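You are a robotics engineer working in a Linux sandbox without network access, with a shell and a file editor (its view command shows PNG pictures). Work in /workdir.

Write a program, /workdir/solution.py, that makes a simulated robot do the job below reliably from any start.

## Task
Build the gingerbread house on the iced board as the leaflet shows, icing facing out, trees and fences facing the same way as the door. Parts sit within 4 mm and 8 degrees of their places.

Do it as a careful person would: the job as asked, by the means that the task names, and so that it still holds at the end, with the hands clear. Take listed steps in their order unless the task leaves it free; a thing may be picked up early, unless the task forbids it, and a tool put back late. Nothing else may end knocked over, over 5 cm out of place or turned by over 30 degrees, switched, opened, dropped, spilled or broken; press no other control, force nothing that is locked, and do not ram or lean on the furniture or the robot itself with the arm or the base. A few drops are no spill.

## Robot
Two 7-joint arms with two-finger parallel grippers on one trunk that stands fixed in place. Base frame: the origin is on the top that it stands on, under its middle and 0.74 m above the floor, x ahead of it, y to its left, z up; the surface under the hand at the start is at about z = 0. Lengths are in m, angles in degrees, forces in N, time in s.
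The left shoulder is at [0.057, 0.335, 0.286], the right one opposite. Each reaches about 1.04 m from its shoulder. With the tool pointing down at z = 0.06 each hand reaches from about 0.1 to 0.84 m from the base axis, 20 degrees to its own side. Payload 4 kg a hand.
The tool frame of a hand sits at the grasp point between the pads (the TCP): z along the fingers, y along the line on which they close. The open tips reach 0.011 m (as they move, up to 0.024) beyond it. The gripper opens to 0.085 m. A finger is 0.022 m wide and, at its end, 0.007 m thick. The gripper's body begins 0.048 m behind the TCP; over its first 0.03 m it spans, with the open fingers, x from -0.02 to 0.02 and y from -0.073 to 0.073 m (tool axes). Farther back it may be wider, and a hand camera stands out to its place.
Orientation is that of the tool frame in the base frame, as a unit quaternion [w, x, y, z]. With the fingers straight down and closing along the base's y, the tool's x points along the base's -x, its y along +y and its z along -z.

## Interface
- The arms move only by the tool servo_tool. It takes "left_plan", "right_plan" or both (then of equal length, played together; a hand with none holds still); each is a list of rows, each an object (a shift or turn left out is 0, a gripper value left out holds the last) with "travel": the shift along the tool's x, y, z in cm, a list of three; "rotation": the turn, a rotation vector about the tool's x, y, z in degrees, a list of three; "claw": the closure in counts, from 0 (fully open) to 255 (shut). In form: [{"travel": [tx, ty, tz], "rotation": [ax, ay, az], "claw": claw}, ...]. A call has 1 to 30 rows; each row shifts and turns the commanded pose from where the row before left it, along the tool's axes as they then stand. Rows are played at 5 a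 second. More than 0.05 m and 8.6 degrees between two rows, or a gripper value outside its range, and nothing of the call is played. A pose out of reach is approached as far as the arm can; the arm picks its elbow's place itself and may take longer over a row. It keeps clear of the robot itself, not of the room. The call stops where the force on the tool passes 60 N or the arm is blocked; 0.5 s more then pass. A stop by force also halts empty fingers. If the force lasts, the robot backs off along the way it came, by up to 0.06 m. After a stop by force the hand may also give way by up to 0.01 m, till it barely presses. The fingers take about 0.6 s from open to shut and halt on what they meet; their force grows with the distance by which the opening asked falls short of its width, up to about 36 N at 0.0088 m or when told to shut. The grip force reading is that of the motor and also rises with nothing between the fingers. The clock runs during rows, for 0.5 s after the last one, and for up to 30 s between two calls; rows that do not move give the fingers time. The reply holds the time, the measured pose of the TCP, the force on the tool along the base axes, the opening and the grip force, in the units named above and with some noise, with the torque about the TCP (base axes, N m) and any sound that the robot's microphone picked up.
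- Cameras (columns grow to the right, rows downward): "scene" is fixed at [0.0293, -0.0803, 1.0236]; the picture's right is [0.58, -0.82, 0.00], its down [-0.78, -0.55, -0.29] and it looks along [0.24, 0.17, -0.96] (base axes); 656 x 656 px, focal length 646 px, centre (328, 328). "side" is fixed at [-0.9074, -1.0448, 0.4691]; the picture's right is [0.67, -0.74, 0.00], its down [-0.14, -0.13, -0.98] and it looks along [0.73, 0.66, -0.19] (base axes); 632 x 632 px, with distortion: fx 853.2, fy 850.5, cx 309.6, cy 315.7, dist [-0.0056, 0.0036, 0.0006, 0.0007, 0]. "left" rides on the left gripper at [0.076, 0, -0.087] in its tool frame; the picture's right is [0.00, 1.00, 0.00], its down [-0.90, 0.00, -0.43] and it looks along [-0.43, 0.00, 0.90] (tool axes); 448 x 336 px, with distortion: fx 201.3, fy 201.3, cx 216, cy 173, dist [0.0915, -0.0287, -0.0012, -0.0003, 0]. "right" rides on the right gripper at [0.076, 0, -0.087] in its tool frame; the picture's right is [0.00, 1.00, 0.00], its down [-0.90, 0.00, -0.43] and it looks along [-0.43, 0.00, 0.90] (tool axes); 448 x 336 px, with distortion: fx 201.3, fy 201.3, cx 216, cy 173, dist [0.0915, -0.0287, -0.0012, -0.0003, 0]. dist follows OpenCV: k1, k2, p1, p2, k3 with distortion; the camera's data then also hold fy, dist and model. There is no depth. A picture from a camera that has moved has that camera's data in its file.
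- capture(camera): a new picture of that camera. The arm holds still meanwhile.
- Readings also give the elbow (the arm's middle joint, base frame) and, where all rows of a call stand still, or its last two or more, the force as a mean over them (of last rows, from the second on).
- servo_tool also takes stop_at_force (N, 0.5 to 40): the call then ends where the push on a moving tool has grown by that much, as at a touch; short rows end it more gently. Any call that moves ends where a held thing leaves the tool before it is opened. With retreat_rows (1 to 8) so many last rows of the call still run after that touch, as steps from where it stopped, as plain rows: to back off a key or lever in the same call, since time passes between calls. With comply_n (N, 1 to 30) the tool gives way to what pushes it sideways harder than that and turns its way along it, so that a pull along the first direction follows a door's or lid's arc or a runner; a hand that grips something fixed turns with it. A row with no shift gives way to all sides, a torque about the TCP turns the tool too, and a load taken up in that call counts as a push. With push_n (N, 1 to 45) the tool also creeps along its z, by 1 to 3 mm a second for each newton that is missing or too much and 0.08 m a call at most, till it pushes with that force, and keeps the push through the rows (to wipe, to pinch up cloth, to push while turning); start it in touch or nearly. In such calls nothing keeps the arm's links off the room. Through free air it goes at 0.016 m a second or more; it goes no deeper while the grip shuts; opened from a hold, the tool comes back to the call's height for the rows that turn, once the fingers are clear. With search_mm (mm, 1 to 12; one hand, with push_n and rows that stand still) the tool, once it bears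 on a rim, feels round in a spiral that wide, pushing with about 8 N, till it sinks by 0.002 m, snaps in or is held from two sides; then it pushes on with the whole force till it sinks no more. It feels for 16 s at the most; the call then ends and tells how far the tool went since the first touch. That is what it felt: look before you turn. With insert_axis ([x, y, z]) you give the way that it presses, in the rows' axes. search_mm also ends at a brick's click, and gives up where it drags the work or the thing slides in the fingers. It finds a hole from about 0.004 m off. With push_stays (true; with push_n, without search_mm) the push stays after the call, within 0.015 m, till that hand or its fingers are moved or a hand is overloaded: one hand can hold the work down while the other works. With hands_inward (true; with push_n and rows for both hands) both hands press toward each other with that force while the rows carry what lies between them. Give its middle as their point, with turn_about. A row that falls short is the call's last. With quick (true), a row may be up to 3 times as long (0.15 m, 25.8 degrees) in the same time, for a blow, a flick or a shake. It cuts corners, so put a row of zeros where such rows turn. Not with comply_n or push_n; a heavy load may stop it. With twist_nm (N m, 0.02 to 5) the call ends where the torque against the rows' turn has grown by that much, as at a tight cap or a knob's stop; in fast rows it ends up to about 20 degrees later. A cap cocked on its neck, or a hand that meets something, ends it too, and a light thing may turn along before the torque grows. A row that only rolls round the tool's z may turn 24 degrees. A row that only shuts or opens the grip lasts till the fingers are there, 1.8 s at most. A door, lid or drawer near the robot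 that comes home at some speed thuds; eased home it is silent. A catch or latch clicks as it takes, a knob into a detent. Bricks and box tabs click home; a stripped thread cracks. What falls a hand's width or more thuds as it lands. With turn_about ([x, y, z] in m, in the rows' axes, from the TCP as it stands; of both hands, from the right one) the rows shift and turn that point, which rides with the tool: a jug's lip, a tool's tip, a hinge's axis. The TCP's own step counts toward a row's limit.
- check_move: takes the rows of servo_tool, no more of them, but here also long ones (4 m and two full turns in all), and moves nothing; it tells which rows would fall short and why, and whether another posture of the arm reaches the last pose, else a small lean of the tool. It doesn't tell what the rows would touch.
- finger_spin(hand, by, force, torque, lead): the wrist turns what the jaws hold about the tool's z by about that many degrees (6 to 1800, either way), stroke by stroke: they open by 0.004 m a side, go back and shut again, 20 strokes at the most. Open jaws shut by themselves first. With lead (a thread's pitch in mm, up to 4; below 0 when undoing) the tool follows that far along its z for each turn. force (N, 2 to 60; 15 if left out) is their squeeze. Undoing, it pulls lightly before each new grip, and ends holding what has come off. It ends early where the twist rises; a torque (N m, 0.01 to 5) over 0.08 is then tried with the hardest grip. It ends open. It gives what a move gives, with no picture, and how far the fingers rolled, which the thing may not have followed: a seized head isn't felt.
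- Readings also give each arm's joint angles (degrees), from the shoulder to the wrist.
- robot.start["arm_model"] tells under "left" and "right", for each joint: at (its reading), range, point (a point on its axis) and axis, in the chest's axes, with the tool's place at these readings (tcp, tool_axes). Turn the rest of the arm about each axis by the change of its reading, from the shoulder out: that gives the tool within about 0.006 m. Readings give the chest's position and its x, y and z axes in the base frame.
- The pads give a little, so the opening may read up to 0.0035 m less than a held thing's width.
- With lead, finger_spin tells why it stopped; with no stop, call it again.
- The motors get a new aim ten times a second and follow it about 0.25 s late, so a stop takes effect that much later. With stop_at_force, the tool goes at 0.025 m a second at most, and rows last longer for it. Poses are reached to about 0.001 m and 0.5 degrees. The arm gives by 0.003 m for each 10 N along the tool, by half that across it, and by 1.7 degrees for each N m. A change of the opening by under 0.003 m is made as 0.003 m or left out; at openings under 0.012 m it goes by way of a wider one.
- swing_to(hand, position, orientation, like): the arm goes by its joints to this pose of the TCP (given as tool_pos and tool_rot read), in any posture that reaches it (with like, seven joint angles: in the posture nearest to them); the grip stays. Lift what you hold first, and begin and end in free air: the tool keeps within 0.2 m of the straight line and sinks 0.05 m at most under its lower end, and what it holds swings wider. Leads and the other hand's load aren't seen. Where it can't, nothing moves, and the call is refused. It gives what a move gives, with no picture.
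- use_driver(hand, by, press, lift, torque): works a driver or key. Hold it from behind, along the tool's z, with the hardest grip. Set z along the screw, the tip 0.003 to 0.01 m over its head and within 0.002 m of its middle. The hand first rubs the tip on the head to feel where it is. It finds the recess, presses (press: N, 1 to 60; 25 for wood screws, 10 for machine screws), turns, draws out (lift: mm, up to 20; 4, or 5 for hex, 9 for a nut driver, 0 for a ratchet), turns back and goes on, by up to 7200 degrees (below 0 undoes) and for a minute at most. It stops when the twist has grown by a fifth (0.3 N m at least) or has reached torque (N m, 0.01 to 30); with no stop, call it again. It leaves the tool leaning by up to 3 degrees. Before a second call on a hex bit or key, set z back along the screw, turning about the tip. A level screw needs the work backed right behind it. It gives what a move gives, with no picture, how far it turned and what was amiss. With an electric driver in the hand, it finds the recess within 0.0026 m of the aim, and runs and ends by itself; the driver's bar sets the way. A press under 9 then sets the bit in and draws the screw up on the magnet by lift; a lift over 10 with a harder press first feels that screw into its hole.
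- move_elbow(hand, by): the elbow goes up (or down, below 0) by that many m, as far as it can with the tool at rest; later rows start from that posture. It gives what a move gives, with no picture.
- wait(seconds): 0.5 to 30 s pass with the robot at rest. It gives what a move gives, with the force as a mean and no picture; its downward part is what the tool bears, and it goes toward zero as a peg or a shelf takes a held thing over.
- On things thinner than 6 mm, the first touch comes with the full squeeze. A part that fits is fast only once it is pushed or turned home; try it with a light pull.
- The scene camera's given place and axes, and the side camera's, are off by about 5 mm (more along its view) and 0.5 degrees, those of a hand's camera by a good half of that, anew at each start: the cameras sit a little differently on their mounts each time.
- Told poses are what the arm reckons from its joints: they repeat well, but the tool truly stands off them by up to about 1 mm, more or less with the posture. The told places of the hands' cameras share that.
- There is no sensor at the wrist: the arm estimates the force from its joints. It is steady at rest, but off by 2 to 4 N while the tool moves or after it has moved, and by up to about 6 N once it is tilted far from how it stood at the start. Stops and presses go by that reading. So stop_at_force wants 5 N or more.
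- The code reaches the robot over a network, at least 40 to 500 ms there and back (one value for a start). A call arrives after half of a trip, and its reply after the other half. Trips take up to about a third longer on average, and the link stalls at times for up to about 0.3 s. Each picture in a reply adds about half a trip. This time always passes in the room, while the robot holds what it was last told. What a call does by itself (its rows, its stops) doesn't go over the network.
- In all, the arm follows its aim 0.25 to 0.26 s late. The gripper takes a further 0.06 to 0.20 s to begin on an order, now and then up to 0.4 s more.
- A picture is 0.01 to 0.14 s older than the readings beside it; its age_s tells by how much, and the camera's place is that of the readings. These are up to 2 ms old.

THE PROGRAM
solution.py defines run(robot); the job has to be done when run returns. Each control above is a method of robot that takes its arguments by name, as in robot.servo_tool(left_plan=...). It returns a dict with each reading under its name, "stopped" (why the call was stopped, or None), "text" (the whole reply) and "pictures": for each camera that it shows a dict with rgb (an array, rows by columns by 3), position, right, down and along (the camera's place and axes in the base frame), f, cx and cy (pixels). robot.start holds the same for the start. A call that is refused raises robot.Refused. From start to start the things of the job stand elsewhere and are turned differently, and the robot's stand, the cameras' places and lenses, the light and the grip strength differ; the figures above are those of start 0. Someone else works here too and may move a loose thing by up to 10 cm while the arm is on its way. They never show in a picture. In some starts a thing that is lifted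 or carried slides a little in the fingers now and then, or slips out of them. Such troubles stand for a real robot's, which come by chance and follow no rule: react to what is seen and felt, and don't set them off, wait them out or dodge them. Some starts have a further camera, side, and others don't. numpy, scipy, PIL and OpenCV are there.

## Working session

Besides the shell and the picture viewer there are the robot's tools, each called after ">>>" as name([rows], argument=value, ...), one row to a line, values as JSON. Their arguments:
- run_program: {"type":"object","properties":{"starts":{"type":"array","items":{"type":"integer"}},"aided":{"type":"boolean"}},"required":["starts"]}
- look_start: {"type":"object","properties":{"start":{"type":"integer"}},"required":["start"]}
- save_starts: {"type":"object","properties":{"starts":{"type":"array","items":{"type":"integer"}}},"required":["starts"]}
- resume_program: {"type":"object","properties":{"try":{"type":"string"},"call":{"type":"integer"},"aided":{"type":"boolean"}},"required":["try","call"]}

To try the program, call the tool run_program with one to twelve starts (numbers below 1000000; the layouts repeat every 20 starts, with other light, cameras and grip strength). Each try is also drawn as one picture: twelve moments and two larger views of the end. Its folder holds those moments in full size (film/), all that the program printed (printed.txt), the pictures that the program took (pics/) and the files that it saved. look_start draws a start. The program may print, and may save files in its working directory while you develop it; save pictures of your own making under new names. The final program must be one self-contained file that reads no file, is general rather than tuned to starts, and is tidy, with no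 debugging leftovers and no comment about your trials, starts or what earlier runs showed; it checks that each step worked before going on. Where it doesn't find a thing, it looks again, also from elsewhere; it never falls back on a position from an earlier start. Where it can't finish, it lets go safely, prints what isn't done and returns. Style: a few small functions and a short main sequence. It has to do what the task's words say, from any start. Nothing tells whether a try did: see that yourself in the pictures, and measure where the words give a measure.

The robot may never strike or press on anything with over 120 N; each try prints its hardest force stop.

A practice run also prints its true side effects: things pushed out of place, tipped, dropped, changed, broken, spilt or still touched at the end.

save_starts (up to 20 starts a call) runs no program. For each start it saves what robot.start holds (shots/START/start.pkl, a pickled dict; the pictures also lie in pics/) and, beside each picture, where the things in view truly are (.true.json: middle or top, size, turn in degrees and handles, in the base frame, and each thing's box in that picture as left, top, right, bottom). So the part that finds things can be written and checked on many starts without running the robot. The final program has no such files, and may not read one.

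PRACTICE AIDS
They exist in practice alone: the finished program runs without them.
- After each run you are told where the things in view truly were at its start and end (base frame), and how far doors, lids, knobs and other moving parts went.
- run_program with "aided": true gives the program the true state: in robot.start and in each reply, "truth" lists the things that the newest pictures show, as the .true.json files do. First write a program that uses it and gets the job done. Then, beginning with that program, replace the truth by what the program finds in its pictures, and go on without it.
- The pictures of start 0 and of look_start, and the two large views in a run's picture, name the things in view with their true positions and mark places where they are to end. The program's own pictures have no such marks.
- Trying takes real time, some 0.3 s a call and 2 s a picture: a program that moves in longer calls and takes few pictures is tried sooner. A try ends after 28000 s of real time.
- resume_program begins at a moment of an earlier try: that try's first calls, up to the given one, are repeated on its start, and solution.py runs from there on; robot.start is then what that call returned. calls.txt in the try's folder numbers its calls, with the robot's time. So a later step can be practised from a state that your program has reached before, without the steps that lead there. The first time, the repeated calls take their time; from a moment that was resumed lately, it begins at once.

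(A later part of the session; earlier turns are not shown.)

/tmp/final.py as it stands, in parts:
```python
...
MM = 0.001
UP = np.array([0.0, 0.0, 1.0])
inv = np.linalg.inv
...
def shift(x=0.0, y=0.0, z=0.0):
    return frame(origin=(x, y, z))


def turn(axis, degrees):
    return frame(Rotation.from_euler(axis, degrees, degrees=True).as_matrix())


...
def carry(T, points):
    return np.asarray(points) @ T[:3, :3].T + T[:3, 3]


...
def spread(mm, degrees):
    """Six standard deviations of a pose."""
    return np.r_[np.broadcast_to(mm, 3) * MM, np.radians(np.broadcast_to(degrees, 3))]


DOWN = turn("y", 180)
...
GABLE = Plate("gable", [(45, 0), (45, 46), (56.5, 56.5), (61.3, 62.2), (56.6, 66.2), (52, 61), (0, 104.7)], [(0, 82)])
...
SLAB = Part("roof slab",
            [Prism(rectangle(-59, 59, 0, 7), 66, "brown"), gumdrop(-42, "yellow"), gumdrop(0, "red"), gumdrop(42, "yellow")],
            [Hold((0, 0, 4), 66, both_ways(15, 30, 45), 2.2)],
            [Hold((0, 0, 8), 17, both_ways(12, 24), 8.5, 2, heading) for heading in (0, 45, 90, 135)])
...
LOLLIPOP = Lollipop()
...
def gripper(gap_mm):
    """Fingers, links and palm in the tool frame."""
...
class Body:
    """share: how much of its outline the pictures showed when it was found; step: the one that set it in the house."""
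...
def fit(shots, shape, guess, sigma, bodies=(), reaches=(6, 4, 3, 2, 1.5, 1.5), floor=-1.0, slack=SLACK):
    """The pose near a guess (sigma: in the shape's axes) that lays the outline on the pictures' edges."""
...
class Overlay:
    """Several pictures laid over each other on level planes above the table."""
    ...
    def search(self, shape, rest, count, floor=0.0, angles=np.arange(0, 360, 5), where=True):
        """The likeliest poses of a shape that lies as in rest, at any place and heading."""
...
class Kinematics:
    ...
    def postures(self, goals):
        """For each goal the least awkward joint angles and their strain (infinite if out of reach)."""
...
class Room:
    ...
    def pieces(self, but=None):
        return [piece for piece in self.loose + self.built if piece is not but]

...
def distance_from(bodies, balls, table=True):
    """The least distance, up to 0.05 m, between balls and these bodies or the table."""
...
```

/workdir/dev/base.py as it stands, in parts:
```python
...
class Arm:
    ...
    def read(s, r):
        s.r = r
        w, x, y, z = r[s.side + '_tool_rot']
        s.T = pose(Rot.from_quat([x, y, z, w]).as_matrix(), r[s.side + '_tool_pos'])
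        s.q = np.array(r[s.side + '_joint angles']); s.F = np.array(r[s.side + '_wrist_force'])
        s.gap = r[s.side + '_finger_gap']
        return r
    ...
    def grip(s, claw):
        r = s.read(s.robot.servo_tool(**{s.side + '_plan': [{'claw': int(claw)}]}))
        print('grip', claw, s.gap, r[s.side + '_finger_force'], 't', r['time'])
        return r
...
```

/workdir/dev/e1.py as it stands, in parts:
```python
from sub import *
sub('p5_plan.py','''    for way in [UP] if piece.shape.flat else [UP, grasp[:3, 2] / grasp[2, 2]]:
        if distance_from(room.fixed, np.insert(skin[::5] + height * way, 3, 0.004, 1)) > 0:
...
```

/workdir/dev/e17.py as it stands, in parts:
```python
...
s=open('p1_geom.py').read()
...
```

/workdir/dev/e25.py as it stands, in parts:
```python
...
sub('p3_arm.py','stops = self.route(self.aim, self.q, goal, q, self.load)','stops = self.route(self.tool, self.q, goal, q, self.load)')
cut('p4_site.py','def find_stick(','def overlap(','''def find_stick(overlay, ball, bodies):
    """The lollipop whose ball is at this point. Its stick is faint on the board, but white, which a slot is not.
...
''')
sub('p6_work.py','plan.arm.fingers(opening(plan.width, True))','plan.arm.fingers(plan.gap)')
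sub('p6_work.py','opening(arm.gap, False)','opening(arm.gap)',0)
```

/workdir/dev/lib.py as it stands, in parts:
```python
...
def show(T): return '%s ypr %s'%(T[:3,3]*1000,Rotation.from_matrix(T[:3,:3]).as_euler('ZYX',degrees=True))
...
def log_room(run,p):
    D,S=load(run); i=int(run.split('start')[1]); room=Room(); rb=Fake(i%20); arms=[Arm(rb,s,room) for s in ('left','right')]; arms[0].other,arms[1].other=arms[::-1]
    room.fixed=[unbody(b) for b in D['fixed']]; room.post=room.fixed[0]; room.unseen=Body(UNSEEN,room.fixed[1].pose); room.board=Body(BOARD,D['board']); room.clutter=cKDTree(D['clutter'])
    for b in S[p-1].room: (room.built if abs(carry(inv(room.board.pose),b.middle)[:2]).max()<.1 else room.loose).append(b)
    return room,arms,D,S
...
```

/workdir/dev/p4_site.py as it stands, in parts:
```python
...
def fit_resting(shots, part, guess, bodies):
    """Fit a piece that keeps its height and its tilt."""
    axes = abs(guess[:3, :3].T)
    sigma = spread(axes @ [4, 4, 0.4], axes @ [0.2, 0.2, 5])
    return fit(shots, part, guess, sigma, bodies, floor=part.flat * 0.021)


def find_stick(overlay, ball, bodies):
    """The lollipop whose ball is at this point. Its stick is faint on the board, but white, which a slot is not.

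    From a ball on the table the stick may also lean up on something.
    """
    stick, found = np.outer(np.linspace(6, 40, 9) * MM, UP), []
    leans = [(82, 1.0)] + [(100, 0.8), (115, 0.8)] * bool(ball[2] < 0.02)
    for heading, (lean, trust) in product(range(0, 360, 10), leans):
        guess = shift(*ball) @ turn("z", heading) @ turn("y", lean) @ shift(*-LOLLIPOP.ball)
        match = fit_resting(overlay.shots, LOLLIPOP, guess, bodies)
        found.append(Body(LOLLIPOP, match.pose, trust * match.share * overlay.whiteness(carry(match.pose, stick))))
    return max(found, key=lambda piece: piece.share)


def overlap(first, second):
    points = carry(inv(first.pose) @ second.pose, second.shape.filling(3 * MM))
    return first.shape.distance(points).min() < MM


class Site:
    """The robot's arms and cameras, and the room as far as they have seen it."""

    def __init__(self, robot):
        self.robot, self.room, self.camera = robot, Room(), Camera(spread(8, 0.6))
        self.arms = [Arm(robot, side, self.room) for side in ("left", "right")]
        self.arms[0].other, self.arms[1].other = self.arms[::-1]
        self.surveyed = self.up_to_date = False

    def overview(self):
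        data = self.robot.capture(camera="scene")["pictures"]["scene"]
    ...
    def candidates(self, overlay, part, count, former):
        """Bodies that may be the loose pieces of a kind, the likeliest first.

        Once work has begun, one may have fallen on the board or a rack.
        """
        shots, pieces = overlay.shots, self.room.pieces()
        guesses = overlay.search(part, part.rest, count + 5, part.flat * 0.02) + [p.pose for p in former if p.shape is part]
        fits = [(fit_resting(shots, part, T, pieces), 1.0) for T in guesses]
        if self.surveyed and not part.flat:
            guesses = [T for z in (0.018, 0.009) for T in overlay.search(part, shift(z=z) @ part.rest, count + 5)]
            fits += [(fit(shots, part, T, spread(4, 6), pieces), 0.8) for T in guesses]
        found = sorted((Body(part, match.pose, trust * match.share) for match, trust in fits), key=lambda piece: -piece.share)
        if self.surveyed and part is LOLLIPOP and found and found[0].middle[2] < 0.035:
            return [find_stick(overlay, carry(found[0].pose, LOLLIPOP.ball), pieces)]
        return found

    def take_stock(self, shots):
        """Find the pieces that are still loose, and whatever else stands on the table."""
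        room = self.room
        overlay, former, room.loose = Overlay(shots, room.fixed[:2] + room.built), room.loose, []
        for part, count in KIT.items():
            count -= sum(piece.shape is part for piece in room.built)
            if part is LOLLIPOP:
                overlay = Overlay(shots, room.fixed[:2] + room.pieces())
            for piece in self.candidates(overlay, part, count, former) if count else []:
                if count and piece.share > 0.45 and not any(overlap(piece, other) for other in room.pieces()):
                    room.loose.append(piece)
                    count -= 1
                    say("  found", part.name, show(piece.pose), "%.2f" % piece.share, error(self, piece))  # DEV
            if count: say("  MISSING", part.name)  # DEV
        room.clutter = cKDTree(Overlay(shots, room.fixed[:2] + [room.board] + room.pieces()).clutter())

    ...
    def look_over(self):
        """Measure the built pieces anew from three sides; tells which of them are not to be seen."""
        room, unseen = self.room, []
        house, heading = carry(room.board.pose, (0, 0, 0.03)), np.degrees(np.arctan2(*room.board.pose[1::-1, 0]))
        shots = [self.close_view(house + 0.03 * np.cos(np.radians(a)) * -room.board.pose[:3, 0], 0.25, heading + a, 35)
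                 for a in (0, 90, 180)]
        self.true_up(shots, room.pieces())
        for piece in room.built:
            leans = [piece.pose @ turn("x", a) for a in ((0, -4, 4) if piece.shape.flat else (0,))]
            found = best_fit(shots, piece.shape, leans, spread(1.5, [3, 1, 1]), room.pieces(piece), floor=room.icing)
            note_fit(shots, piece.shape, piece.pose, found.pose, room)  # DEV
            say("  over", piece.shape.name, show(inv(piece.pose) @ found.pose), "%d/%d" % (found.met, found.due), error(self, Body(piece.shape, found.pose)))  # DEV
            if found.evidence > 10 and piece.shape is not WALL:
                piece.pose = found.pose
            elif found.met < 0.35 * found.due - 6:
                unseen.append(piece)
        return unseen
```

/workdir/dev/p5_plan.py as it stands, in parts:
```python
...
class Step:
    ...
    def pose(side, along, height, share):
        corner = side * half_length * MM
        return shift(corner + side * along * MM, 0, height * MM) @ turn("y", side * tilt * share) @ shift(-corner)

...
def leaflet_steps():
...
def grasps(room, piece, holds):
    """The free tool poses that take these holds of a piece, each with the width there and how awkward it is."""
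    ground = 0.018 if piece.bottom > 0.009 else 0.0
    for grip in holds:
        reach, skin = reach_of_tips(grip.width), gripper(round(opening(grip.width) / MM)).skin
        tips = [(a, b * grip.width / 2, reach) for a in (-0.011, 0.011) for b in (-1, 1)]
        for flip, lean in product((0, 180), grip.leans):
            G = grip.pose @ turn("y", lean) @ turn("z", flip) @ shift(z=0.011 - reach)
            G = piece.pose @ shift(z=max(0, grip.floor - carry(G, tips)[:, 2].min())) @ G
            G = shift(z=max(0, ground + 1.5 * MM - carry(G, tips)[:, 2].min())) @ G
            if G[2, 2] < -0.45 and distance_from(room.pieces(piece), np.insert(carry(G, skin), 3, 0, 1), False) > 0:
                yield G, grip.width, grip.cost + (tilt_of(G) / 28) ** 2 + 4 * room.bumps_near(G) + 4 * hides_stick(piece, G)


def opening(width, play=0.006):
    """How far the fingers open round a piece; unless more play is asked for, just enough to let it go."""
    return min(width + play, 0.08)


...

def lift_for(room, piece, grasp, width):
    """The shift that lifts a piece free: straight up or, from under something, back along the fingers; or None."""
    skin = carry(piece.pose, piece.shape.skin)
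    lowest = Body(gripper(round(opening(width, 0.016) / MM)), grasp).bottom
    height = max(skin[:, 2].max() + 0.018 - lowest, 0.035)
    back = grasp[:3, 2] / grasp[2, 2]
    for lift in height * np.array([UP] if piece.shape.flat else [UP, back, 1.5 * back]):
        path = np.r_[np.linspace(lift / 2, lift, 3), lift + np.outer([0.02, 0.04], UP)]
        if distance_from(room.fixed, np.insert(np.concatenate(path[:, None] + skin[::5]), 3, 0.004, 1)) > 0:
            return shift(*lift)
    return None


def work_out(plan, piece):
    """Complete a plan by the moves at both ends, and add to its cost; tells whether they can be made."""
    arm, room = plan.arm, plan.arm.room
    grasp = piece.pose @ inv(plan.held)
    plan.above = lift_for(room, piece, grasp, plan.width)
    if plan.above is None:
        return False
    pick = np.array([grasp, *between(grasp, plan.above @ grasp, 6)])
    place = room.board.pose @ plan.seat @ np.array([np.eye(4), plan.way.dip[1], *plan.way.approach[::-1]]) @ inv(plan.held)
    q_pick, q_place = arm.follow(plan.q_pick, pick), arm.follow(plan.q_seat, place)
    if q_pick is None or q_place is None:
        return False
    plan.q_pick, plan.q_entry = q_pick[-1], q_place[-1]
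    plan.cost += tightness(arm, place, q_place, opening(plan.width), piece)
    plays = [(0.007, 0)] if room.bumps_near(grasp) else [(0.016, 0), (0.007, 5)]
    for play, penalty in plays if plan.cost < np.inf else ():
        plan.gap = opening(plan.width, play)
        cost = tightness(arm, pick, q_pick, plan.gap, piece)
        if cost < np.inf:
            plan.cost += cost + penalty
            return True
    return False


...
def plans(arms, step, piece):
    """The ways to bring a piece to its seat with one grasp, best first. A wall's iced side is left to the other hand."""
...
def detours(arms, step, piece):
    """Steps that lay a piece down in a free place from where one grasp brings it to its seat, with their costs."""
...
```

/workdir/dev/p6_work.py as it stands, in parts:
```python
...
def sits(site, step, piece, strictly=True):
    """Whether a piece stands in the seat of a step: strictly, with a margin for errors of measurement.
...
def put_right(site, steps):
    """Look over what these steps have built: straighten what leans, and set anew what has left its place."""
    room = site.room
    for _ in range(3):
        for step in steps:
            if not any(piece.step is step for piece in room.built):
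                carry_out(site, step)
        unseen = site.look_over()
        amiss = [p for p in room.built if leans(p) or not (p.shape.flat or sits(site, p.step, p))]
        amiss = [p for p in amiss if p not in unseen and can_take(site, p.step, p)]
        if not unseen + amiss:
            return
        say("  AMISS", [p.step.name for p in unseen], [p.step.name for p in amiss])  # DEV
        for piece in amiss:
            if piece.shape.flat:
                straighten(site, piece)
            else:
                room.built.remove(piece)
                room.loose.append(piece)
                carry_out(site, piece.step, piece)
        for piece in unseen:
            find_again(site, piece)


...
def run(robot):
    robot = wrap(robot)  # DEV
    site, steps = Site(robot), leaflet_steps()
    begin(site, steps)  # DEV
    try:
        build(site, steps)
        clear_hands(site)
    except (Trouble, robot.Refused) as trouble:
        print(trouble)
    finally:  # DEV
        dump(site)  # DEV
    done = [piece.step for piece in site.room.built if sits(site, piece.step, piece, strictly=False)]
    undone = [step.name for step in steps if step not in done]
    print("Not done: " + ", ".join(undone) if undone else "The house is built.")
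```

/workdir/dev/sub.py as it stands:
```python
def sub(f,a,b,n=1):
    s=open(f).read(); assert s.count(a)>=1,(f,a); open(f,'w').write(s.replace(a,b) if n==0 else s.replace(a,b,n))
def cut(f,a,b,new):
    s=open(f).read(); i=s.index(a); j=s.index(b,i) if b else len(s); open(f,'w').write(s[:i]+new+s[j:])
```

View /workdir/v/a.png

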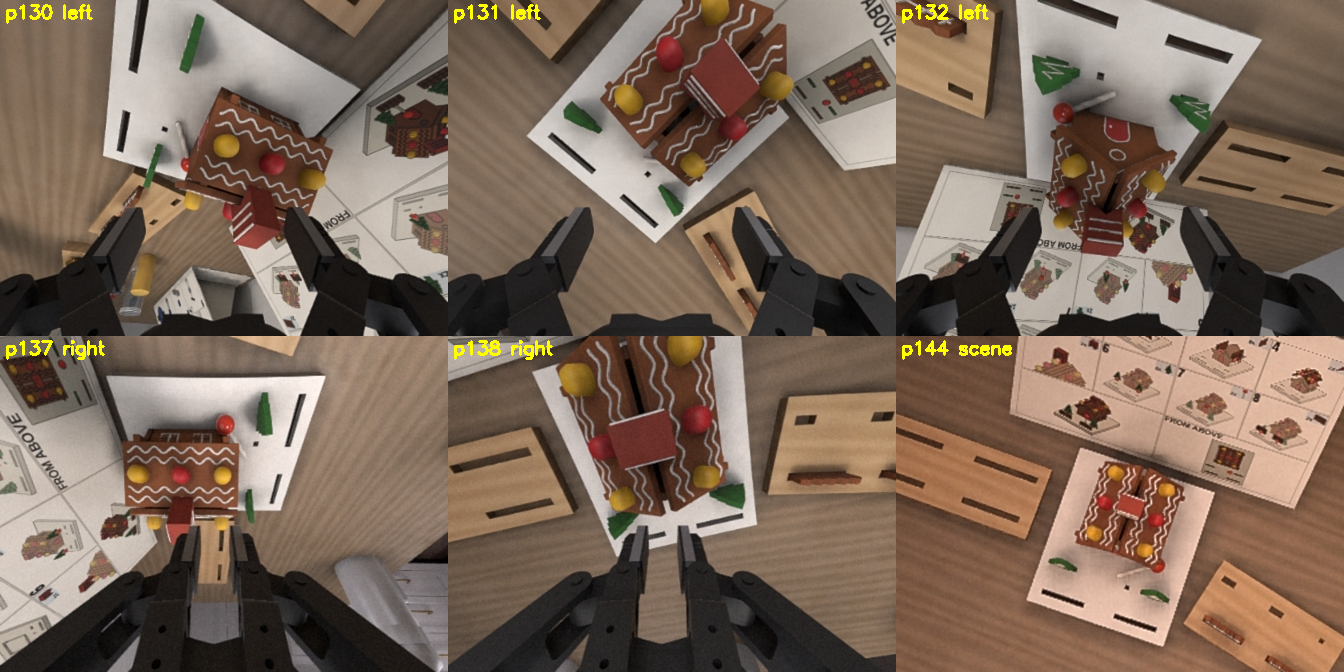

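```bash
cd /workdir/dev; sed -n '/^class Overlay/,/^def face_colours/p' p2_see.py | head -150
```

```text
class Overlay:
    """Several pictures laid over each other on level planes above the table."""

    def __init__(self, shots, bodies=()):
        self.shots, self.layers = shots, {}
        self.clear = [1.0 - shot.covered(bodies, 1).astype(np.float32) for shot in shots]

    def votes(self, images, z):
        """Per cell at this height: the sum of the images over the views that see it, and their number."""
        total, count = 0, 0
        coarse, cells = np.insert(TABLE[::4, ::4], 2, z, axis=-1), np.indices(TABLE.shape[:2], np.float32)[::-1] / 4
        for shot, image, clear in zip(self.shots, images, self.clear):
            pixels = cv2.remap(shot.pixels(coarse).astype(np.float32), *cells, cv2.INTER_LINEAR, borderMode=cv2.BORDER_REPLICATE)
            seen = cv2.remap(clear, pixels, None, cv2.INTER_NEAREST)
            total, count = total + seen * cv2.remap(image, pixels, None, cv2.INTER_LINEAR), count + seen
        return total, count

    def layer(self, colour, z):
        key = colour, round(z / 0.006) * 0.006
        if key not in self.layers:
            total, count = self.votes([shot.filled(colour) for shot in self.shots], key[1])
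            self.layers[key] = (total / count.clip(min(1.5, len(self.shots)))) ** 2
        return self.layers[key]

    def whiteness(self, points):
        """The share of these points' sightings in which they look white."""
        white = [sample(shot.likeness("white"), shot.pixels(points))[sample(clear, shot.pixels(points), 0) > 0]
                 for shot, clear in zip(self.shots, self.clear)]
        return ramp(np.concatenate(white), 0.4, 0.6).sum() / max(sum(map(len, white)), 1)

    def clutter(self):
        """Points up to a hand's height at which most of the views do not see the bare table."""
        images, points, standing = [shot.bare() for shot in self.shots], [], True
        for z in np.arange(0.006, 0.11, 0.012):
            total, count = self.votes(images, z)
            standing = standing & (total < 0.4 * count)
            solid = cv2.morphologyEx(standing.astype(np.uint8), cv2.MORPH_OPEN, np.ones((4, 4), np.uint8))[::2, ::2] > 0
            points.append(np.insert(TABLE[::2, ::2][solid], 2, z, 1))
        return np.concatenate(points)

    def search(self, shape, rest, count, floor=0.0, angles=np.arange(0, 360, 5), where=True):
        """The likeliest poses of a shape that lies as in rest, at any place and heading."""
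        inside, outside, colours = shape.probes()
        centre = carry(rest, shape.middle) * [1, 1, 0]
        inside, outside = carry(rest, inside) - centre, carry(rest, outside) - centre
        keep = inside[:, 2] > floor
        inside, outside, colours = inside[keep], outside[keep], colours[keep]
        core = np.argmin(norm(inside[:, :2], axis=1) + (colours != shape.colour))
        near = np.ones((2 * int(norm(inside[core, :2]) / CELL) + 1,) * 2, np.uint8)
        likely = (cv2.dilate(self.layer(colours[core], inside[core, 2]), near) > 0.3) & where
        likely[:50], likely[-40:], likely[:, :50], likely[:, -50:] = 0, 0, 0, 0
        if likely.sum() > 12000:
            likely[::2], likely[:, ::2] = 0, 0
        cells = np.flatnonzero(likely)
        turns, score = np.array([turn("z", a)[:2, :3] for a in angles]), np.zeros((len(angles), len(cells)), np.float32)
        for points, weight in ((inside, 1.0), (outside, -1.0)):
            for point, colour in zip(points, colours):
                offsets = np.round(turns @ point / CELL).astype(int) @ [TABLE.shape[1], 1]
                score += weight / len(points) * self.layer(colour, max(point[2], 0)).take(cells + offsets[:, None], mode="clip")
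        places, found = TABLE.reshape(-1, 2)[cells], []
        while len(found) < count and score.size and score.max() > 0.05:
            a, c = np.unravel_index(score.argmax(), score.shape)
            found.append(shift(*places[c]) @ turn("z", angles[a]) @ shift(*-centre) @ rest)
            period = 360 if shape in (BOARD, LOLLIPOP) else 180
            alike = abs((angles - angles[a] + period / 2) % period - period / 2) < 25
            score[np.ix_(alike, norm(places - places[c], axis=1) < 0.02)] = 0
            score[:, norm(places - places[c], axis=1) < 0.05] *= 0.8 if shape is LOLLIPOP else 1
        return found
```

```bash
cd /workdir/dev; grep -h "MISSING lollipop\|found lollipop" ../runs/075_start{161,122,124,128,130,133,135,139}/say.txt | cut -c1-110; cat > t69.py <<'E'
exec(open('lib.py').read())
def survey_site(run,p):
    room,arms,D,S=log_room(run,p)
    site=Site.__new__(Site); site.room,site.arms,site.surveyed=room,arms,True
    room.loose=[b for b in room.loose if b.shape is not LOLLIPOP]; room.built=[b for b in room.built if b.shape is not LOLLIPOP]
    k=p-1
    while k>p-16 and not (S[k-1].tag=='scene' or S[k-1].hands[0].shape is not S[k].hands[0].shape and 0) : k-=1
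    shots=[S[p-1]]+S[max(k,p-15):p-1]
    return site,shots
if __name__=='__main__':
  for run,p in (('075_start130',144),('075_start161',146)):
    site,shots=survey_site(run,p); room=site.room; print(run,len(shots),[s.tag[0] for s in shots])
    ov=Overlay(shots,room.fixed[:2]+room.pieces()); pieces=room.pieces()
    for z in (0,.018,.009):
        for T in ov.search(LOLLIPOP,shift(z=z)@LOLLIPOP.rest,6):
            m=fit(shots,LOLLIPOP,T,spread(4,6),pieces); print(z,(carry(T,LOLLIPOP.ball)*1000).round(),(carry(m.pose,LOLLIPOP.ball)*1000).round(),m.met,m.due,'%.2f'%m.share)
    c=site.candidates(ov,LOLLIPOP,1,[]); print([(show(b.pose),carry(b.pose,LOLLIPOP.ball)*1000,b.share,[o.shape.name for o in pieces if overlap(b,o)]) for b in c])
E
time python t69.py
```

```text
 124 #51 p18   found lollipop [ 425.4 -314.8    4.6] ypr [-155.    82.2    3.4] 1.00 
1336 #603 p146   MISSING lollipop
1431 #642 p161   found lollipop [ 176.2 -151.7   22.4] ypr [-39.9  82.    2.2] 0.82 
  96 #42 p18   found lollipop [ 395.  -377.3    4.6] ypr [-10.   82.1  -2.6] 0.98 
1261 #633 p149   found lollipop [ 167.2 -134.7   22.4] ypr [-70.   82.    3.5] 0.84 
 112 #46 p18   found lollipop [ 481.8 -338.9    4.5] ypr [25.1 82.2  2. ] 0.96 
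1269 #607 p146   MISSING lollipop
1382 #651 p161   MISSING lollipop
1472 #694 p176   MISSING lollipop
1568 #737 p191   MISSING lollipop
1652 #780 p206   MISSING lollipop
  85 #43 p18   found lollipop [ 227.4 -318.6    4.1] ypr [170.1  82.1   3.5] 1.00 
1197 #598 p146   MISSING lollipop
1287 #641 p161   MISSING lollipop
1388 #684 p176   MISSING lollipop
1471 #725 p191   MISSING lollipop
1566 #769 p206   MISSING lollipop
 115 #49 p18   found lollipop [ 355.4 -325.8    2.7] ypr [-100.1   82.     1.2] 0.95 
1146 #591 p144   MISSING lollipop
1234 #632 p159   MISSING lollipop
1318 #672 p174   MISSING lollipop
1412 #713 p189   MISSING lollipop
1493 #754 p204   MISSING lollipop
  98 #44 p18   found lollipop [ 207.3 -185.7    4.4] ypr [170.  82.   3.] 1.00 
1440 #611 p146   found lollipop [290.9 -66.5  23.6] ypr [-169.9   82.1    1.1] 0.69 
 111 #45 p18   found lollipop [ 397.  -315.6    4.6] ypr [75.1 82.1  0.4] 0.98 
1121 #577 p140   found lollipop [ 397.1 -315.1    5.4] ypr [80.1 82.   5.1] 0.98 
1348 #648 p161   found lollipop [ 297.8 -114.6   22.4] ypr [140.1  82.1   0.1] 0.78 
  94 #47 p18   found lollipop [ 213.  -407.4    3.3] ypr [45.  82.1 -0.8] 0.99 
1101 #613 p144   found lollipop [354.3 -76.3  21.9] ypr [140.1  82.    2.3] 0.70 Traceback (most recent call last):
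  File "/workdir/dev/t69.py", line 12, in <module>
    site,shots=survey_site(run,p); room=site.room; print(run,len(shots),[s.tag[0] for s in shots])
               ~~~~~~~~~~~^^^^^^^
  File "/workdir/dev/t69.py", line 7, in survey_site
    while k>p-16 and not (S[k-1].tag=='scene' or S[k-1].hands[0].shape is not S[k].hands[0].shape and 0) : k-=1
                                                                              ~~~~~~~~~~^^^
IndexError: list index out of range

real	0m3.138s
user	0m2.597s
sys	0m0.365s
```

```bash
cd /workdir/dev; sed -n '1,/^class Overlay/p' p2_see.py
```

```text
# ---------------------------------------------------------------- pictures

SPHERE = unit(np.indices((3, 3, 3)).reshape(3, -1).T - 1)


def ramp(value, zero, one):
    return np.clip((value - zero) / (one - zero), 0, 1)


class Camera:
    """What has been learnt about one camera: the error of its told pose and its white."""

    def __init__(self, doubt):
        self.mount, self.doubt, self.white = np.eye(4), doubt, np.ones(3)


class Shot:
    """A picture, with the grippers (bodies) and arm links (balls) as they stood."""

    def __init__(self, data, camera, hands, balls):
        u, _, v = np.linalg.svd(np.column_stack([data["right"], data["down"], data["along"]]))
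        self.told, self.camera, self.hands, self.balls = frame(u @ v, data["position"]), camera, hands, balls
        self.rgb = data["rgb"].astype(np.float32)
        self.focal = np.array([data["f"], data.get("fy", data["f"])])
        self.centre = np.array([data["cx"], data["cy"]])
        self.dist = data.get("dist", np.zeros(5))
        self.nudge, self.maps = np.eye(4), {}

    @property
    def pose(self):
        return self.told @ self.camera.mount @ self.nudge

    def pixels(self, points, T=np.eye(4)):
        q = carry(inv(self.pose) @ T, points)
        x, y = np.moveaxis((q[..., :2] / q[..., 2:].clip(1e-3)).clip(-1.7, 1.7), -1, 0)
        k1, k2, p1, p2, k3 = self.dist
        r = x * x + y * y
        s = r.clip(max=2.5)
        g = 1 + s * (k1 + s * (k2 + s * k3))
        bent = np.stack([x * g + 2 * p1 * x * y + p2 * (r + 2 * x * x), y * g + p1 * (r + 2 * y * y) + 2 * p2 * x * y], -1)
        return bent * self.focal + self.centre

    def covered(self, bodies, margin=3):
        """Mask of the pixels that these bodies or the robot may cover."""
        mask = np.zeros(self.rgb.shape[:2], np.uint8)
        for body in list(bodies) + self.hands:
            for prism in body.shape.prisms:
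                if carry(inv(self.pose) @ body.pose, prism.corners)[..., 2].max() > 0:
                    near, far = np.round(self.pixels(prism.corners, body.pose)).astype(np.int32)
                    sides = np.stack([near, np.roll(near, 1, 0), np.roll(far, 1, 0), far], 1)
                    for face in (near, far, *sides):
                        cv2.fillPoly(mask, [face], 1)
        depth = carry(inv(self.pose), self.balls[:, :3])[:, 2]
        for ball in self.balls[depth > self.balls[:, 3]]:
            cv2.fillConvexPoly(mask, cv2.convexHull(self.pixels(ball[:3] + ball[3] * SPHERE).astype(np.int32)), 1)
        mask[:2], mask[-2:], mask[:, :2], mask[:, -2:] = 1, 1, 1, 1
        return cv2.dilate(mask, np.ones((2 * margin + 1,) * 2, np.uint8))

    def hiding(self, shape, T, bodies):
        """Per pixel: 1 where a shape's outline may be hidden or mistaken, 2 where a wall's icing may be hidden too."""
        eye = self.pose[:3, 3]
        reach = norm(carry(T, shape.skin) - eye, axis=1).max()
        alike = ("red", "green") if shape is LOLLIPOP else (shape.colour,)
        mask = self.covered([b for b in bodies if b.shape.colour in alike or norm(b.middle - eye) < reach])
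        return mask + self.covered([b for b in bodies if carry(inv(T), b.middle)[1] < 0], 2) if shape is WALL else mask

    def likeness(self, colour):
        """How much each pixel looks like a colour, 0 to 1."""
        if not self.maps:
            rgb = cv2.GaussianBlur(self.rgb, (0, 0), 0.6) / self.camera.white.astype(np.float32)
            r, g, b = np.log(rgb + 5).transpose(2, 0, 1)
            u, v = r - g, b - g
            self.maps = {
                "brown": ramp(u, 0.27, 0.42) * ramp(u + v, 0.48, 0.34) * ramp(u + v, -0.3, -0.12),
                "red": ramp(u, 0.32, 0.5) * ramp(u + 1.5 * v, 0.08, 0.26),
                "green": ramp(u, -0.08, -0.28) * ramp(v, -0.1, -0.3),
                "yellow": ramp(u + v, -0.35, -0.6) * ramp(u, -0.05, 0.08),
                "white": rgb.min(2) / np.percentile(rgb.min(2), 98),
                "wood": ramp(u, 0.04, 0.09) * ramp(u, 0.36, 0.28) * ramp(v, -0.03, -0.08) * ramp(v, -0.5, -0.4),
            }
        return self.maps[colour]

    def bare(self):
        """How much each pixel looks like the bare table."""
        r, g, b = np.log(cv2.GaussianBlur(self.rgb, (0, 0), 1.2) + 5).transpose(2, 0, 1)
        wood = (self.likeness("wood") > 0.9) & (self.likeness("white") < 0.6) & (self.covered([]) == 0)
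        if wood.sum() < 500:
            return self.likeness("wood").astype(np.float32)
        off = np.hypot(r - g - np.median((r - g)[wood]), b - g - np.median((b - g)[wood]))
        return (ramp(off, 0.075, 0.05) * (g < np.median(g[wood]) + 0.45)).astype(np.float32)

    def filled(self, colour):
        """The likeness with the thin lines of icing closed."""
        image = self.likeness(colour).astype(np.float32)
        if colour in ("brown", "green", "red"):
            return cv2.morphologyEx(image, cv2.MORPH_CLOSE, np.ones((5, 5), np.uint8))
        return image.clip(max=1)


def sample(image, pixels, order=1):
    return map_coordinates(image, np.moveaxis(pixels[..., ::-1], -1, 0), order=order, mode="nearest")


def find_edges(shot, colour, pixels, normals, reach):
    """Where each normal leaves the colour, in pixels from its start, and whether it clearly does."""
    steps = np.arange(-reach - 2.5, reach + 2.6, 0.5)
    line = pixels[:, None] + steps[:, None] * normals[:, None]
    if colour == "any":
        profile = np.stack([np.log(sample(shot.rgb[..., c], line) + 5) for c in range(3)], -1)
    else:
        profile = sample(shot.likeness(colour), line)
    three = (profile[:, :-2] + profile[:, 1:-1] + profile[:, 2:]) / 3
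    fall, sharp, steps = three[:, :-6] - three[:, 6:], profile[:, 3:-5] - profile[:, 5:-3], steps[4:-4]
    if colour == "any":
        fall, sharp = np.sqrt(norm(fall, axis=2)), np.sqrt(norm(sharp, axis=2))
    best = np.argmax((fall + 0.5 * sharp) * (1 - 0.3 * abs(steps) / reach), axis=1)
    clear = fall[np.arange(len(best)), best] > (0.15 if colour == "white" else 0.4)
    offset = steps[best]
    for _ in range(2):
        line = pixels[:, None] + (offset[:, None] + np.linspace(-2, 2, 9))[..., None] * normals[:, None]
        rgb = np.stack([sample(shot.rgb[..., c], line) for c in range(3)], -1)
        contrast = rgb[:, 0] - rgb[:, -1]
        share = ((rgb - rgb[:, -1:]) * contrast[:, None]).sum(2) / ((contrast ** 2).sum(1)[:, None] + 1)
        offset = offset + (share[:, 1:-1].sum(1) / 2 - 1.75).clip(-0.8, 0.8)
    return offset, clear


def find_icing(shot, pixels, normals, reach):
    """Where each normal crosses a line of icing, in pixels from its start, and whether it clearly does."""
    steps = np.arange(-reach - 2, reach + 2.1, 0.5)
    profile = sample(shot.rgb[..., 2], pixels[:, None] + steps[:, None] * normals[:, None]) + 5
    windows = np.lib.stride_tricks.sliding_window_view(profile, 9, axis=1)
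    ridge = np.log(windows[..., 3:6].mean(2) / windows[..., [0, -1]].max(2))
    rows, best = np.arange(len(pixels)), np.argmax(ridge * (1 - 0.3 * abs(steps[4:-4]) / reach), axis=1)
    mass = (windows[rows, best] - windows[rows, best][:, [0, -1]].max(1, keepdims=True)).clip(1e-3)
    return steps[4:-4][best] + mass @ np.linspace(-2, 2, 9) / mass.sum(1), ridge[rows, best] > 0.25


def visible_rim(shot, shape, T, mask, floor):
    """Of the outline that nothing hides: pixels, normals, colours, how far a twist moves each along its normal, and
    how much each counts, which is little on an edge that is seen end on."""
    eye = carry(inv(T), shot.pose[:3, 3])
    points, out, along, colours = shape.rim(eye)
    pixels = shot.pixels(points, T)
    tangent = unit(shot.pixels(points + 1e-4 * along, T) - pixels)
    normals = tangent[:, ::-1] * [1, -1]
    normals *= np.sign(((shot.pixels(points + 1e-4 * out, T) - pixels) * normals).sum(1))[:, None]
    slope = np.stack([((shot.pixels(points + 1e-5 * e, T) - pixels) * normals).sum(1) for e in np.eye(3)], 1) / 1e-5
    worth = ramp(norm(np.cross(along, unit(points - eye)), axis=1), 0.1, 0.6)
    free = (sample(mask, pixels, 0) <= (colours == "icing")) & (carry(T, points)[:, 2] > floor)
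    return pixels[free], normals[free], colours[free], np.c_[slope, np.cross(points, slope)][free], worth[free]


def equations(jacobian, colours, offset, weight):
    """Normal equations for a small motion, allowing for the whole outline looking a little swollen or shrunk."""
    rows = np.c_[jacobian, colours != "icing", offset]
    sums = rows.T * weight @ rows
    sums -= np.outer(sums[6], sums[6]) / (sums[6, 6] + 0.4 ** -2)
    return sums[:6, :6], sums[:6, 7]


def measure(shot, shape, T, mask, reach, floor=-1.0):
    """Normal equations for moving the shape onto its edges, and counts of edges met and due."""
    pixels, normals, colours, jacobian, worth = visible_rim(shot, shape, T, mask, floor)
    offset, clear = np.zeros(len(pixels)), np.zeros(len(pixels), bool)
    for colour in set(colours):
        own = colours == colour
        lines = pixels[own], normals[own], reach
        offset[own], clear[own] = find_icing(shot, *lines) if colour == "icing" else find_edges(shot, colour, *lines)
    weight = worth * clear / (1 + (offset / (0.3 * reach)) ** 2) / (0.5 * reach) ** 2
    return *equations(jacobian, colours, offset, weight), worth[clear & (abs(offset) < 1.2)].sum(), worth.sum()


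def loosened(hessian, gradient, shot, T, slack):
    """The same equations, allowing for the camera's pose being a little off in this shot."""
    to_shape = adjoint(inv(T) @ shot.pose)
    damp = inv(np.eye(6) + hessian @ to_shape @ np.diag(slack ** 2) @ to_shape.T)
    return damp @ hessian, damp @ gradient


SLACK = spread(0.3, 0.06)


def prior_for(shape, sigma):
    to_centre = adjoint(shift(*-shape.middle))
    return to_centre.T @ np.diag(sigma ** -2.0) @ to_centre


@dataclass
class Match:
    """A fitted pose, with the numbers of outline points that meet an edge and that are in view."""
    pose: np.ndarray = None
    met: float = 0
    due: float = 0

    @property
    def share(self):
        return self.met / max(self.due, 12)

    @property
    def evidence(self):
        return self.met - 0.5 * (self.due - self.met)


def fit(shots, shape, guess, sigma, bodies=(), reaches=(6, 4, 3, 2, 1.5, 1.5), floor=-1.0, slack=SLACK):
    """The pose near a guess (sigma: in the shape's axes) that lays the outline on the pictures' edges."""
    masks = [shot.hiding(shape, guess, bodies) for shot in shots]
    T, prior = guess, prior_for(shape, sigma)
    for reach in reaches:
        hessian, gradient, met, due = prior.copy(), prior @ twist_of(inv(T) @ guess), 0, 0
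        for shot, mask in zip(shots, masks):
            h, g, m, d = measure(shot, shape, T, mask, reach, floor)
            h, g = loosened(h, g, shot, T, slack)
            hessian, gradient, met, due = hessian + h, gradient + g, met + m, due + d
        T = T @ motion(np.linalg.solve(hessian, gradient))
    return Match(T, met, due)


def best_fit(shots, shape, guesses, sigma, bodies=(), **options):
    """The best match from several first guesses."""
    fits = [fit(shots, shape, T, sigma, bodies, **options) for T in guesses]
    return max(fits, key=lambda found: found.evidence, default=Match())


def insight(shot, shape, T, room):
    """How much a picture would tell about the pose of a shape on the board, as a normal matrix."""
    *_, colours, jacobian, worth = visible_rim(shot, shape, T, shot.hiding(shape, T, room.pieces()), room.icing)
    return equations(jacobian, colours, np.zeros(len(colours)), worth)[0]


def face_colours(shot, piece, bodies):
    """Of the face that a flat piece shows: whether it is the -y one, whether it is iced, and whether it has a red door."""
    eye = carry(inv(piece.pose), shot.pose[:3, 3])
    points = piece.shape.filling(2 * MM, 2.4 * MM) * [1, 0, 1] + [0, np.sign(eye[1]) * 3.5 * MM, 0]
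    pixels = shot.pixels(points, piece.pose)
    nearer = [b for b in bodies if carry(inv(piece.pose), b.middle)[1] * np.sign(eye[1]) > 0.01]
    free = (sample(shot.covered(nearer, 1), pixels, 0) == 0) & (points[:, 2] > piece.shape.sunk + 3 * MM)
    door = free & (abs(points[:, 0]) < 8 * MM) & (abs(points[:, 2] - 31 * MM) < 9 * MM)
    icing = (sample(shot.likeness(piece.shape.colour), pixels[free]) < 0.6).sum() / max(free.sum(), 1)
    red = (sample(shot.likeness("red"), pixels[door]) > 0.5).sum() / max(door.sum(), 1)
    return eye[1] < 0, icing, red


def calibrate(shots, board):
    """Adjust the cameras' mounts and the board's pose to all these pictures of the board."""
    cameras = list(dict.fromkeys(shot.camera for shot in shots))
    masks, guess = [shot.covered([]) for shot in shots], board
    prior = np.concatenate([spread([20, 20, 0.7], [0.1, 0.1, 5])] + [c.doubt for c in cameras]) ** -2.0
    for reach in (9, 7, 5, 3, 2, 1.5, 1.5):
        drift = np.concatenate([twist_of(inv(board) @ guess)] + [-twist_of(c.mount) for c in cameras])
        hessian, gradient = np.diag(prior), prior * drift
        for shot, mask in zip(shots, masks):
            h, g = loosened(*measure(shot, BOARD, board, mask, reach)[:2], shot, board, SLACK)
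            link, k = np.eye(6, len(prior)), 6 + 6 * cameras.index(shot.camera)
            link[:, k:k + 6] = -adjoint(inv(board) @ shot.pose)
            hessian, gradient = hessian + link.T @ h @ link, gradient + link.T @ g
        steps = np.linalg.solve(hessian, gradient).reshape(-1, 6)
        board = board @ motion(steps[0])
        for camera, step in zip(cameras, steps[1:]):
            camera.mount = camera.mount @ motion(step)
    return board


def balance_white(shots, board):
    """Take each camera's white from the board."""
    for camera in {shot.camera for shot in shots}:
        colours = []
        for shot in (shot for shot in shots if shot.camera is camera):
            pixels = shot.pixels(BOARD.probes()[0], board)
            pixels = pixels[sample(shot.covered([]), pixels, 0) == 0]
            colours.append(np.column_stack([sample(shot.rgb[..., c], pixels) for c in range(3)]))
            shot.maps = {}
        colours = np.concatenate(colours)
        if len(colours) > 20:
            camera.white = np.median(colours, axis=0) / np.median(colours[:, 1])


CELL = 3 * MM
TABLE = np.stack(np.meshgrid(np.arange(-0.2, 0.85, CELL), np.arange(-0.8, 0.8, CELL), indexing="ij"), -1)


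class Overlay:
```

```bash
cd /workdir/dev; python - <<'E'
from sub import *
cut('t69.py',"    k=p-1\n","    return site,shots","    shots=[S[p-1]]+S[p-15:p-1]\n")
E
time python t69.py
```

```text
075_start130 15 ['s', 'l', 'l', 'l', 'l', 'l', 'l', 'l', 'r', 'r', 'r', 'r', 'r', 'r', 'r']
0 [403. -34.  11.] [401. -35.  16.] 37.0 325.88676978013757 0.11
0 [402. -34.  11.] [403. -36.  10.] 28.0 186.0 0.15
0 [404. -35.  11.] [399. -37.  19.] 53.0 88.0 0.60
0 [404. -35.  11.] [399. -37.  20.] 76.0 177.0 0.43
0 [403. -34.  11.] [398. -34.  22.] 43.0 330.0 0.13
0 [402. -34.  11.] [402. -35.  14.] 82.0 282.0 0.29
0.018 [392. -37.  29.] [392. -36.  28.] 124.0 237.0 0.52
0.018 [390. -37.  29.] [393. -36.  29.] 197.0 253.0 0.78
0.018 [390. -37.  29.] [393. -35.  29.] 75.0 309.0 0.24
0.018 [395. -39.  29.] [393. -35.  29.] 91.0 104.0 0.88
0.018 [395. -39.  29.] [393. -35.  29.] 98.0 257.0 0.38
0.018 [390. -37.  29.] [393. -35.  28.] 68.0 172.0 0.40
0.009 [395. -37.  20.] [393. -35.  28.] 59.0 196.0 0.30
0.009 [399. -36.  20.] [393. -35.  29.] 90.0 168.0 0.54
0.009 [402. -37.  20.] [398. -37.  21.] 46.0 310.0 0.15
0.009 [395. -36.  20.] [393. -35.  28.] 165.0 284.0 0.58
0.009 [393. -36.  20.] [393. -35.  29.] 126.0 227.0 0.56
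0.009 [404. -37.  20.] [397. -37.  23.] 58.0 350.0 0.17
[('[360.93  11.24  21.72] ypr [-50.06  82.1    5.75]', array([392.61, -35.5 ,  29.52]), np.float64(0.7246023392866529), ['gable'])]
075_start161 15 ['s', 'l', 'l', 'l', 'l', 'l', 'l', 'l', 'r', 'r', 'r', 'r', 'r', 'r', 'r']
0 [ 224. -194.   11.] [ 225. -193.   12.] 68.0 279.0 0.24
0 [ 225. -190.   11.] [ 224. -191.   19.] 21.0 98.0 0.21
0 [ 227. -195.   11.] [ 225. -192.   17.] 39.559139905304896 285.07425267032806 0.14
0 [ 221. -192.   11.] [ 221. -190.   25.] 247.0 354.0 0.70
0 [ 225. -196.   11.] [ 226. -191.   15.] 22.0 234.0 0.09
0 [ 225. -195.   11.] [ 225. -191.   18.] 104.0 254.0 0.41
0.018 [ 219. -187.   29.] [ 219. -190.   30.] 63.0 136.0 0.46
0.018 [ 219. -192.   29.] [ 219. -190.   30.] 70.0 347.0 0.20
0.018 [ 219. -187.   29.] [ 219. -190.   30.] 171.0 356.0 0.48
0.018 [ 219. -193.   29.] [ 219. -190.   30.] 80.6188358994529 291.8312657939265 0.28
0.018 [ 216. -187.   29.] [ 218. -189.   30.] 245.0 384.0 0.64
0.018 [ 224. -192.   29.] [ 219. -190.   29.] 91.0 149.0 0.61
0.009 [ 224. -193.   20.] [ 219. -190.   29.] 64.0 194.0 0.33
0.009 [ 221. -190.   20.] [ 219. -190.   29.] 142.0 372.0 0.38
0.009 [ 224. -193.   20.] [ 219. -190.   29.] 100.0 113.0 0.88
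0.009 [ 225. -193.   20.] [ 219. -190.   29.] 84.0 197.0 0.43
0.009 [ 219. -189.   20.] [ 219. -190.   29.] 73.0 204.0 0.36
0.009 [ 218. -189.   20.] [ 218. -190.   29.] 263.0 381.0 0.69
[('[ 228.61 -134.26   21.34] ypr [-100.     81.99    0.1 ]', array([ 218.71, -189.83,   29.28]), np.float64(0.9444444444444444), ['gable'])]
real	0m30.864s
user	0m29.629s
sys	0m0.774s
```

```bash
cd /workdir/dev; python - <<'E'
from sub import *
f='p4_site.py'
sub(f,'''    return max(found, key=lambda piece: piece.share)


def overlap''','''    return max(found, key=lambda piece: piece.share * (not any(overlap(piece, other) for other in bodies)))


def overlap''')
cut(f,'        Once work has begun, one may','    def take_stock','''        Once work has begun, one may have fallen on the board or a rack, and the lollipop may stand on or in the board.
        """
        shots, pieces = overlay.shots, self.room.pieces()
        guesses = overlay.search(part, part.rest, count + 5, part.flat * 0.02) + [p.pose for p in former if p.shape is part]
        fits = [(fit_resting(shots, part, T, pieces), 1.0) for T in guesses]
        if self.surveyed and not part.flat:
            guesses = [T for z in (0.018, 0.009) for T in overlay.search(part, shift(z=z) @ part.rest, count + 5)]
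            if part is LOLLIPOP:
                guesses += [T for z in (0.018, 0.006) for T in overlay.search(part, shift(z=z), 2, angles=np.zeros(1))]
            fits += [(fit(shots, part, T, spread(4, 6), pieces), 0.8) for T in guesses]
        found = sorted((Body(part, match.pose, trust * match.share) for match, trust in fits), key=lambda piece: -piece.share)
        if self.surveyed and part is LOLLIPOP and found and not is_upright(found[0]):
            return [find_stick(overlay, carry(found[0].pose, LOLLIPOP.ball), pieces)]
        return found

''')
sub(f,'''def overlap(first, second):''','''def is_upright(piece):
    return piece.pose[2, 2] > 0.95


def overlap(first, second):''')
sub(f,'''    """The robot's arms and cameras, and the room as far as they have seen it."""
''','''    """The robot's arms and cameras, and the room as far as they have seen it; lost: built pieces that were not to be seen."""
''')
sub(f,"        self.surveyed = self.up_to_date = False\n","        self.surveyed, self.up_to_date, self.lost = False, False, []\n")
sub(f,'''"""Measure the built pieces anew from three sides; tells which of them are not to be seen."""
        room, unseen = self.room, []''','''"""Measure the built pieces anew from three sides, and note which of them are lost."""
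        room, lost = self.room, []''')
sub(f,'''                unseen.append(piece)
        return unseen''','''                lost.append(piece)
        self.lost = lost''')
f='p6_work.py'
sub(f,"        unseen = site.look_over()\n","        site.look_over()\n")
sub(f,"if p not in unseen and can_take","if p not in site.lost and can_take")
sub(f,"if not unseen + amiss:","if not site.lost + amiss:")
sub(f,"[p.step.name for p in unseen]","[p.step.name for p in site.lost]")
sub(f,"for piece in unseen:","for piece in site.lost:")
sub(f,"    done = [piece.step for piece in site.room.built if sits(site, piece.step, piece, strictly=False)]","    done = [p.step for p in site.room.built if p not in site.lost and sits(site, p.step, p, strictly=False)]")
f='p5_plan.py'
sub(f,'''        for flip, lean in product((0, 180), grip.leans):
            G = grip.pose @''','''        for spin, flip, lean in product(spins, (0, 180), grip.leans):
            G = turn("z", spin) @ grip.pose @''')
sub(f,'''    ground = 0.018 if piece.bottom > 0.009 else 0.0
''','''    ground = 0.018 if piece.bottom > 0.009 else 0.0
    spins = range(0, 180, 20) if piece.shape is LOLLIPOP and is_upright(piece) else [0]
''')
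cut(f,'def lift_for','def work_out','''def lift_for(room, piece, grasp, width):
    """The shift that lifts a piece free, or None.

    It leads straight up or, from under something, back along the fingers or toward the lollipop's tip.
    """
    skin = carry(piece.pose, piece.shape.skin)
    lowest = Body(gripper(round(opening(width, 0.016) / MM)), grasp).bottom
    height = max(skin[:, 2].max() + 0.018 - lowest, 0.035)
    back = grasp[:3, 2] / grasp[2, 2]
    slant = UP + np.cross(grasp[:3, 1], np.cross(grasp[:3, 1], piece.pose[:3, 2])) * [0.6, 0.6, 0]
    overhangs = room.fixed + [p for p in room.built if p.shape in (GABLE, SLAB) and piece.shape is LOLLIPOP]
    for lift in height * np.array([UP] if piece.shape.flat else [UP, back, 1.5 * back, slant]):
        path = np.r_[np.linspace(lift / 2, lift, 3), lift + np.outer([0.02, 0.04], UP)]
        if distance_from(overhangs, np.insert(np.concatenate(path[:, None] + skin[::5]), 3, 0.004, 1)) > 0:
            return shift(*lift)
    return None


''')
E
cat > t70.py <<'E'
exec(open('t69.py').read().split("if __name__")[0])
runs=[('075_start130',144),('075_start161',146),('075_start124',146),('075_start128',146),('075_start122',149),('075_start133',146),('075_start135',161),('075_start139',144)]
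for run,p in runs[int(sys.argv[1])::2]:
    site,shots=survey_site(run,p); room=site.room; arms=site.arms; steps=leaflet_steps()
    for a in arms:
        side=np.sign(a.kin.points[0,1]); g=shift(.2,.6*side,.26)@DOWN
        G=np.array([g@turn('z',k) for k in range(0,360,45)]); q,c=a.kin.postures(G); a.tool=a.aim=G[c.argmin()]; a.q=q[c.argmin()]
    ov=Overlay(shots,room.fixed[:2]+room.pieces()); pieces=room.pieces()
    b=site.candidates(ov,LOLLIPOP,1,[])[0]; B=inv(room.board.pose)
    print(run,'middle',b.middle*1000,'ball',carry(B@b.pose,LOLLIPOP.ball)*1000,'tip',(B@b.pose)[:3,3]*1000,'%.2f'%b.share,[o.shape.name for o in pieces if overlap(b,o)],flush=True)
    room.loose.append(b); t=time.time(); pl=next(plans(arms,steps[9],b),None)
    print('   direct',pl and (pl.arm.side,round(pl.cost,1),pl.above[:3,3]*1000),'%.0fs'%(time.time()-t),flush=True)
    if not pl:
        d=next(detours(arms,steps[9],b),None); pl=d and next(plans(arms,d[1],b))
        print('   detour',pl and (pl.arm.side,round(pl.cost,1),pl.width,pl.above[:3,3]*1000),'%.0fs'%(time.time()-t),flush=True)
E
(timeout 560 python t70.py 0 > /tmp/a0 2>&1 &  timeout 560 python t70.py 1 > /tmp/a1 2>&1; wait); cat /tmp/a0 /tmp/a1
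```

```text
075_start130 middle [369.66 -34.85  25.3 ] ball [ 54.9  -11.04  11.14] tip [ 53.69 -67.47   3.19] 0.31 ['gable', 'tree']
   direct None 0s
   detour None 10s
075_start124 middle [336.24 -62.13  52.41] ball [ 22.21 -57.32  56.79] tip [ 22.38 -57.89  -0.2 ] 0.60 []
   direct ('left', np.float64(4.0), array([ 0.  ,  0.  , 40.66])) 35s
075_start122 middle [ 176.74 -166.85   27.09] ball [ 64.27 -36.58  11.08] tip [ 12.63 -59.38   3.2 ] 0.84 []
   direct None 0s
   detour ('left', np.float64(6.5), np.float64(0.068), array([ 0. ,  0. , 35.1])) 26s
075_start135 middle [272.07 -93.07  27.  ] ball [ -9.99 -80.13  11.33] tip [ 30.33 -40.63   3.39] 0.78 []
   direct ('right', np.float64(8.4), array([ 0.  ,  0.  , 37.65])) 10s
075_start161 middle [ 201.21 -174.55   26.64] ball [ 51.76 -22.55  10.73] tip [ 12.47 -63.08   2.82] 0.80 []
   direct None 0s
   detour ('left', np.float64(7.3), np.float64(0.006), array([-16.89,  15.37,  38.43])) 21s
075_start128 middle [ 311.6  -151.35   51.49] ball [ 30.82 -51.08  55.24] tip [ 32.06 -49.86  -1.73] 0.59 []
   direct ('left', np.float64(5.5), array([ 0.  ,  0.  , 41.26])) 26s
075_start133 middle [257.76 -71.69  28.26] ball [  34.41 -101.7    11.88] tip [ 30.69 -45.36   4.11] 0.69 []
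   direct ('left', np.float64(7.6), array([ 0.  ,  0.  , 38.99])) 8s
075_start139 middle [329.38 -53.75  26.67] ball [ -0.48 -87.45  11.43] tip [ 38.11 -46.26   3.5 ] 0.70 []
   direct ('right', np.float64(5.2), array([ 0.  ,  0.  , 37.42])) 5s
```

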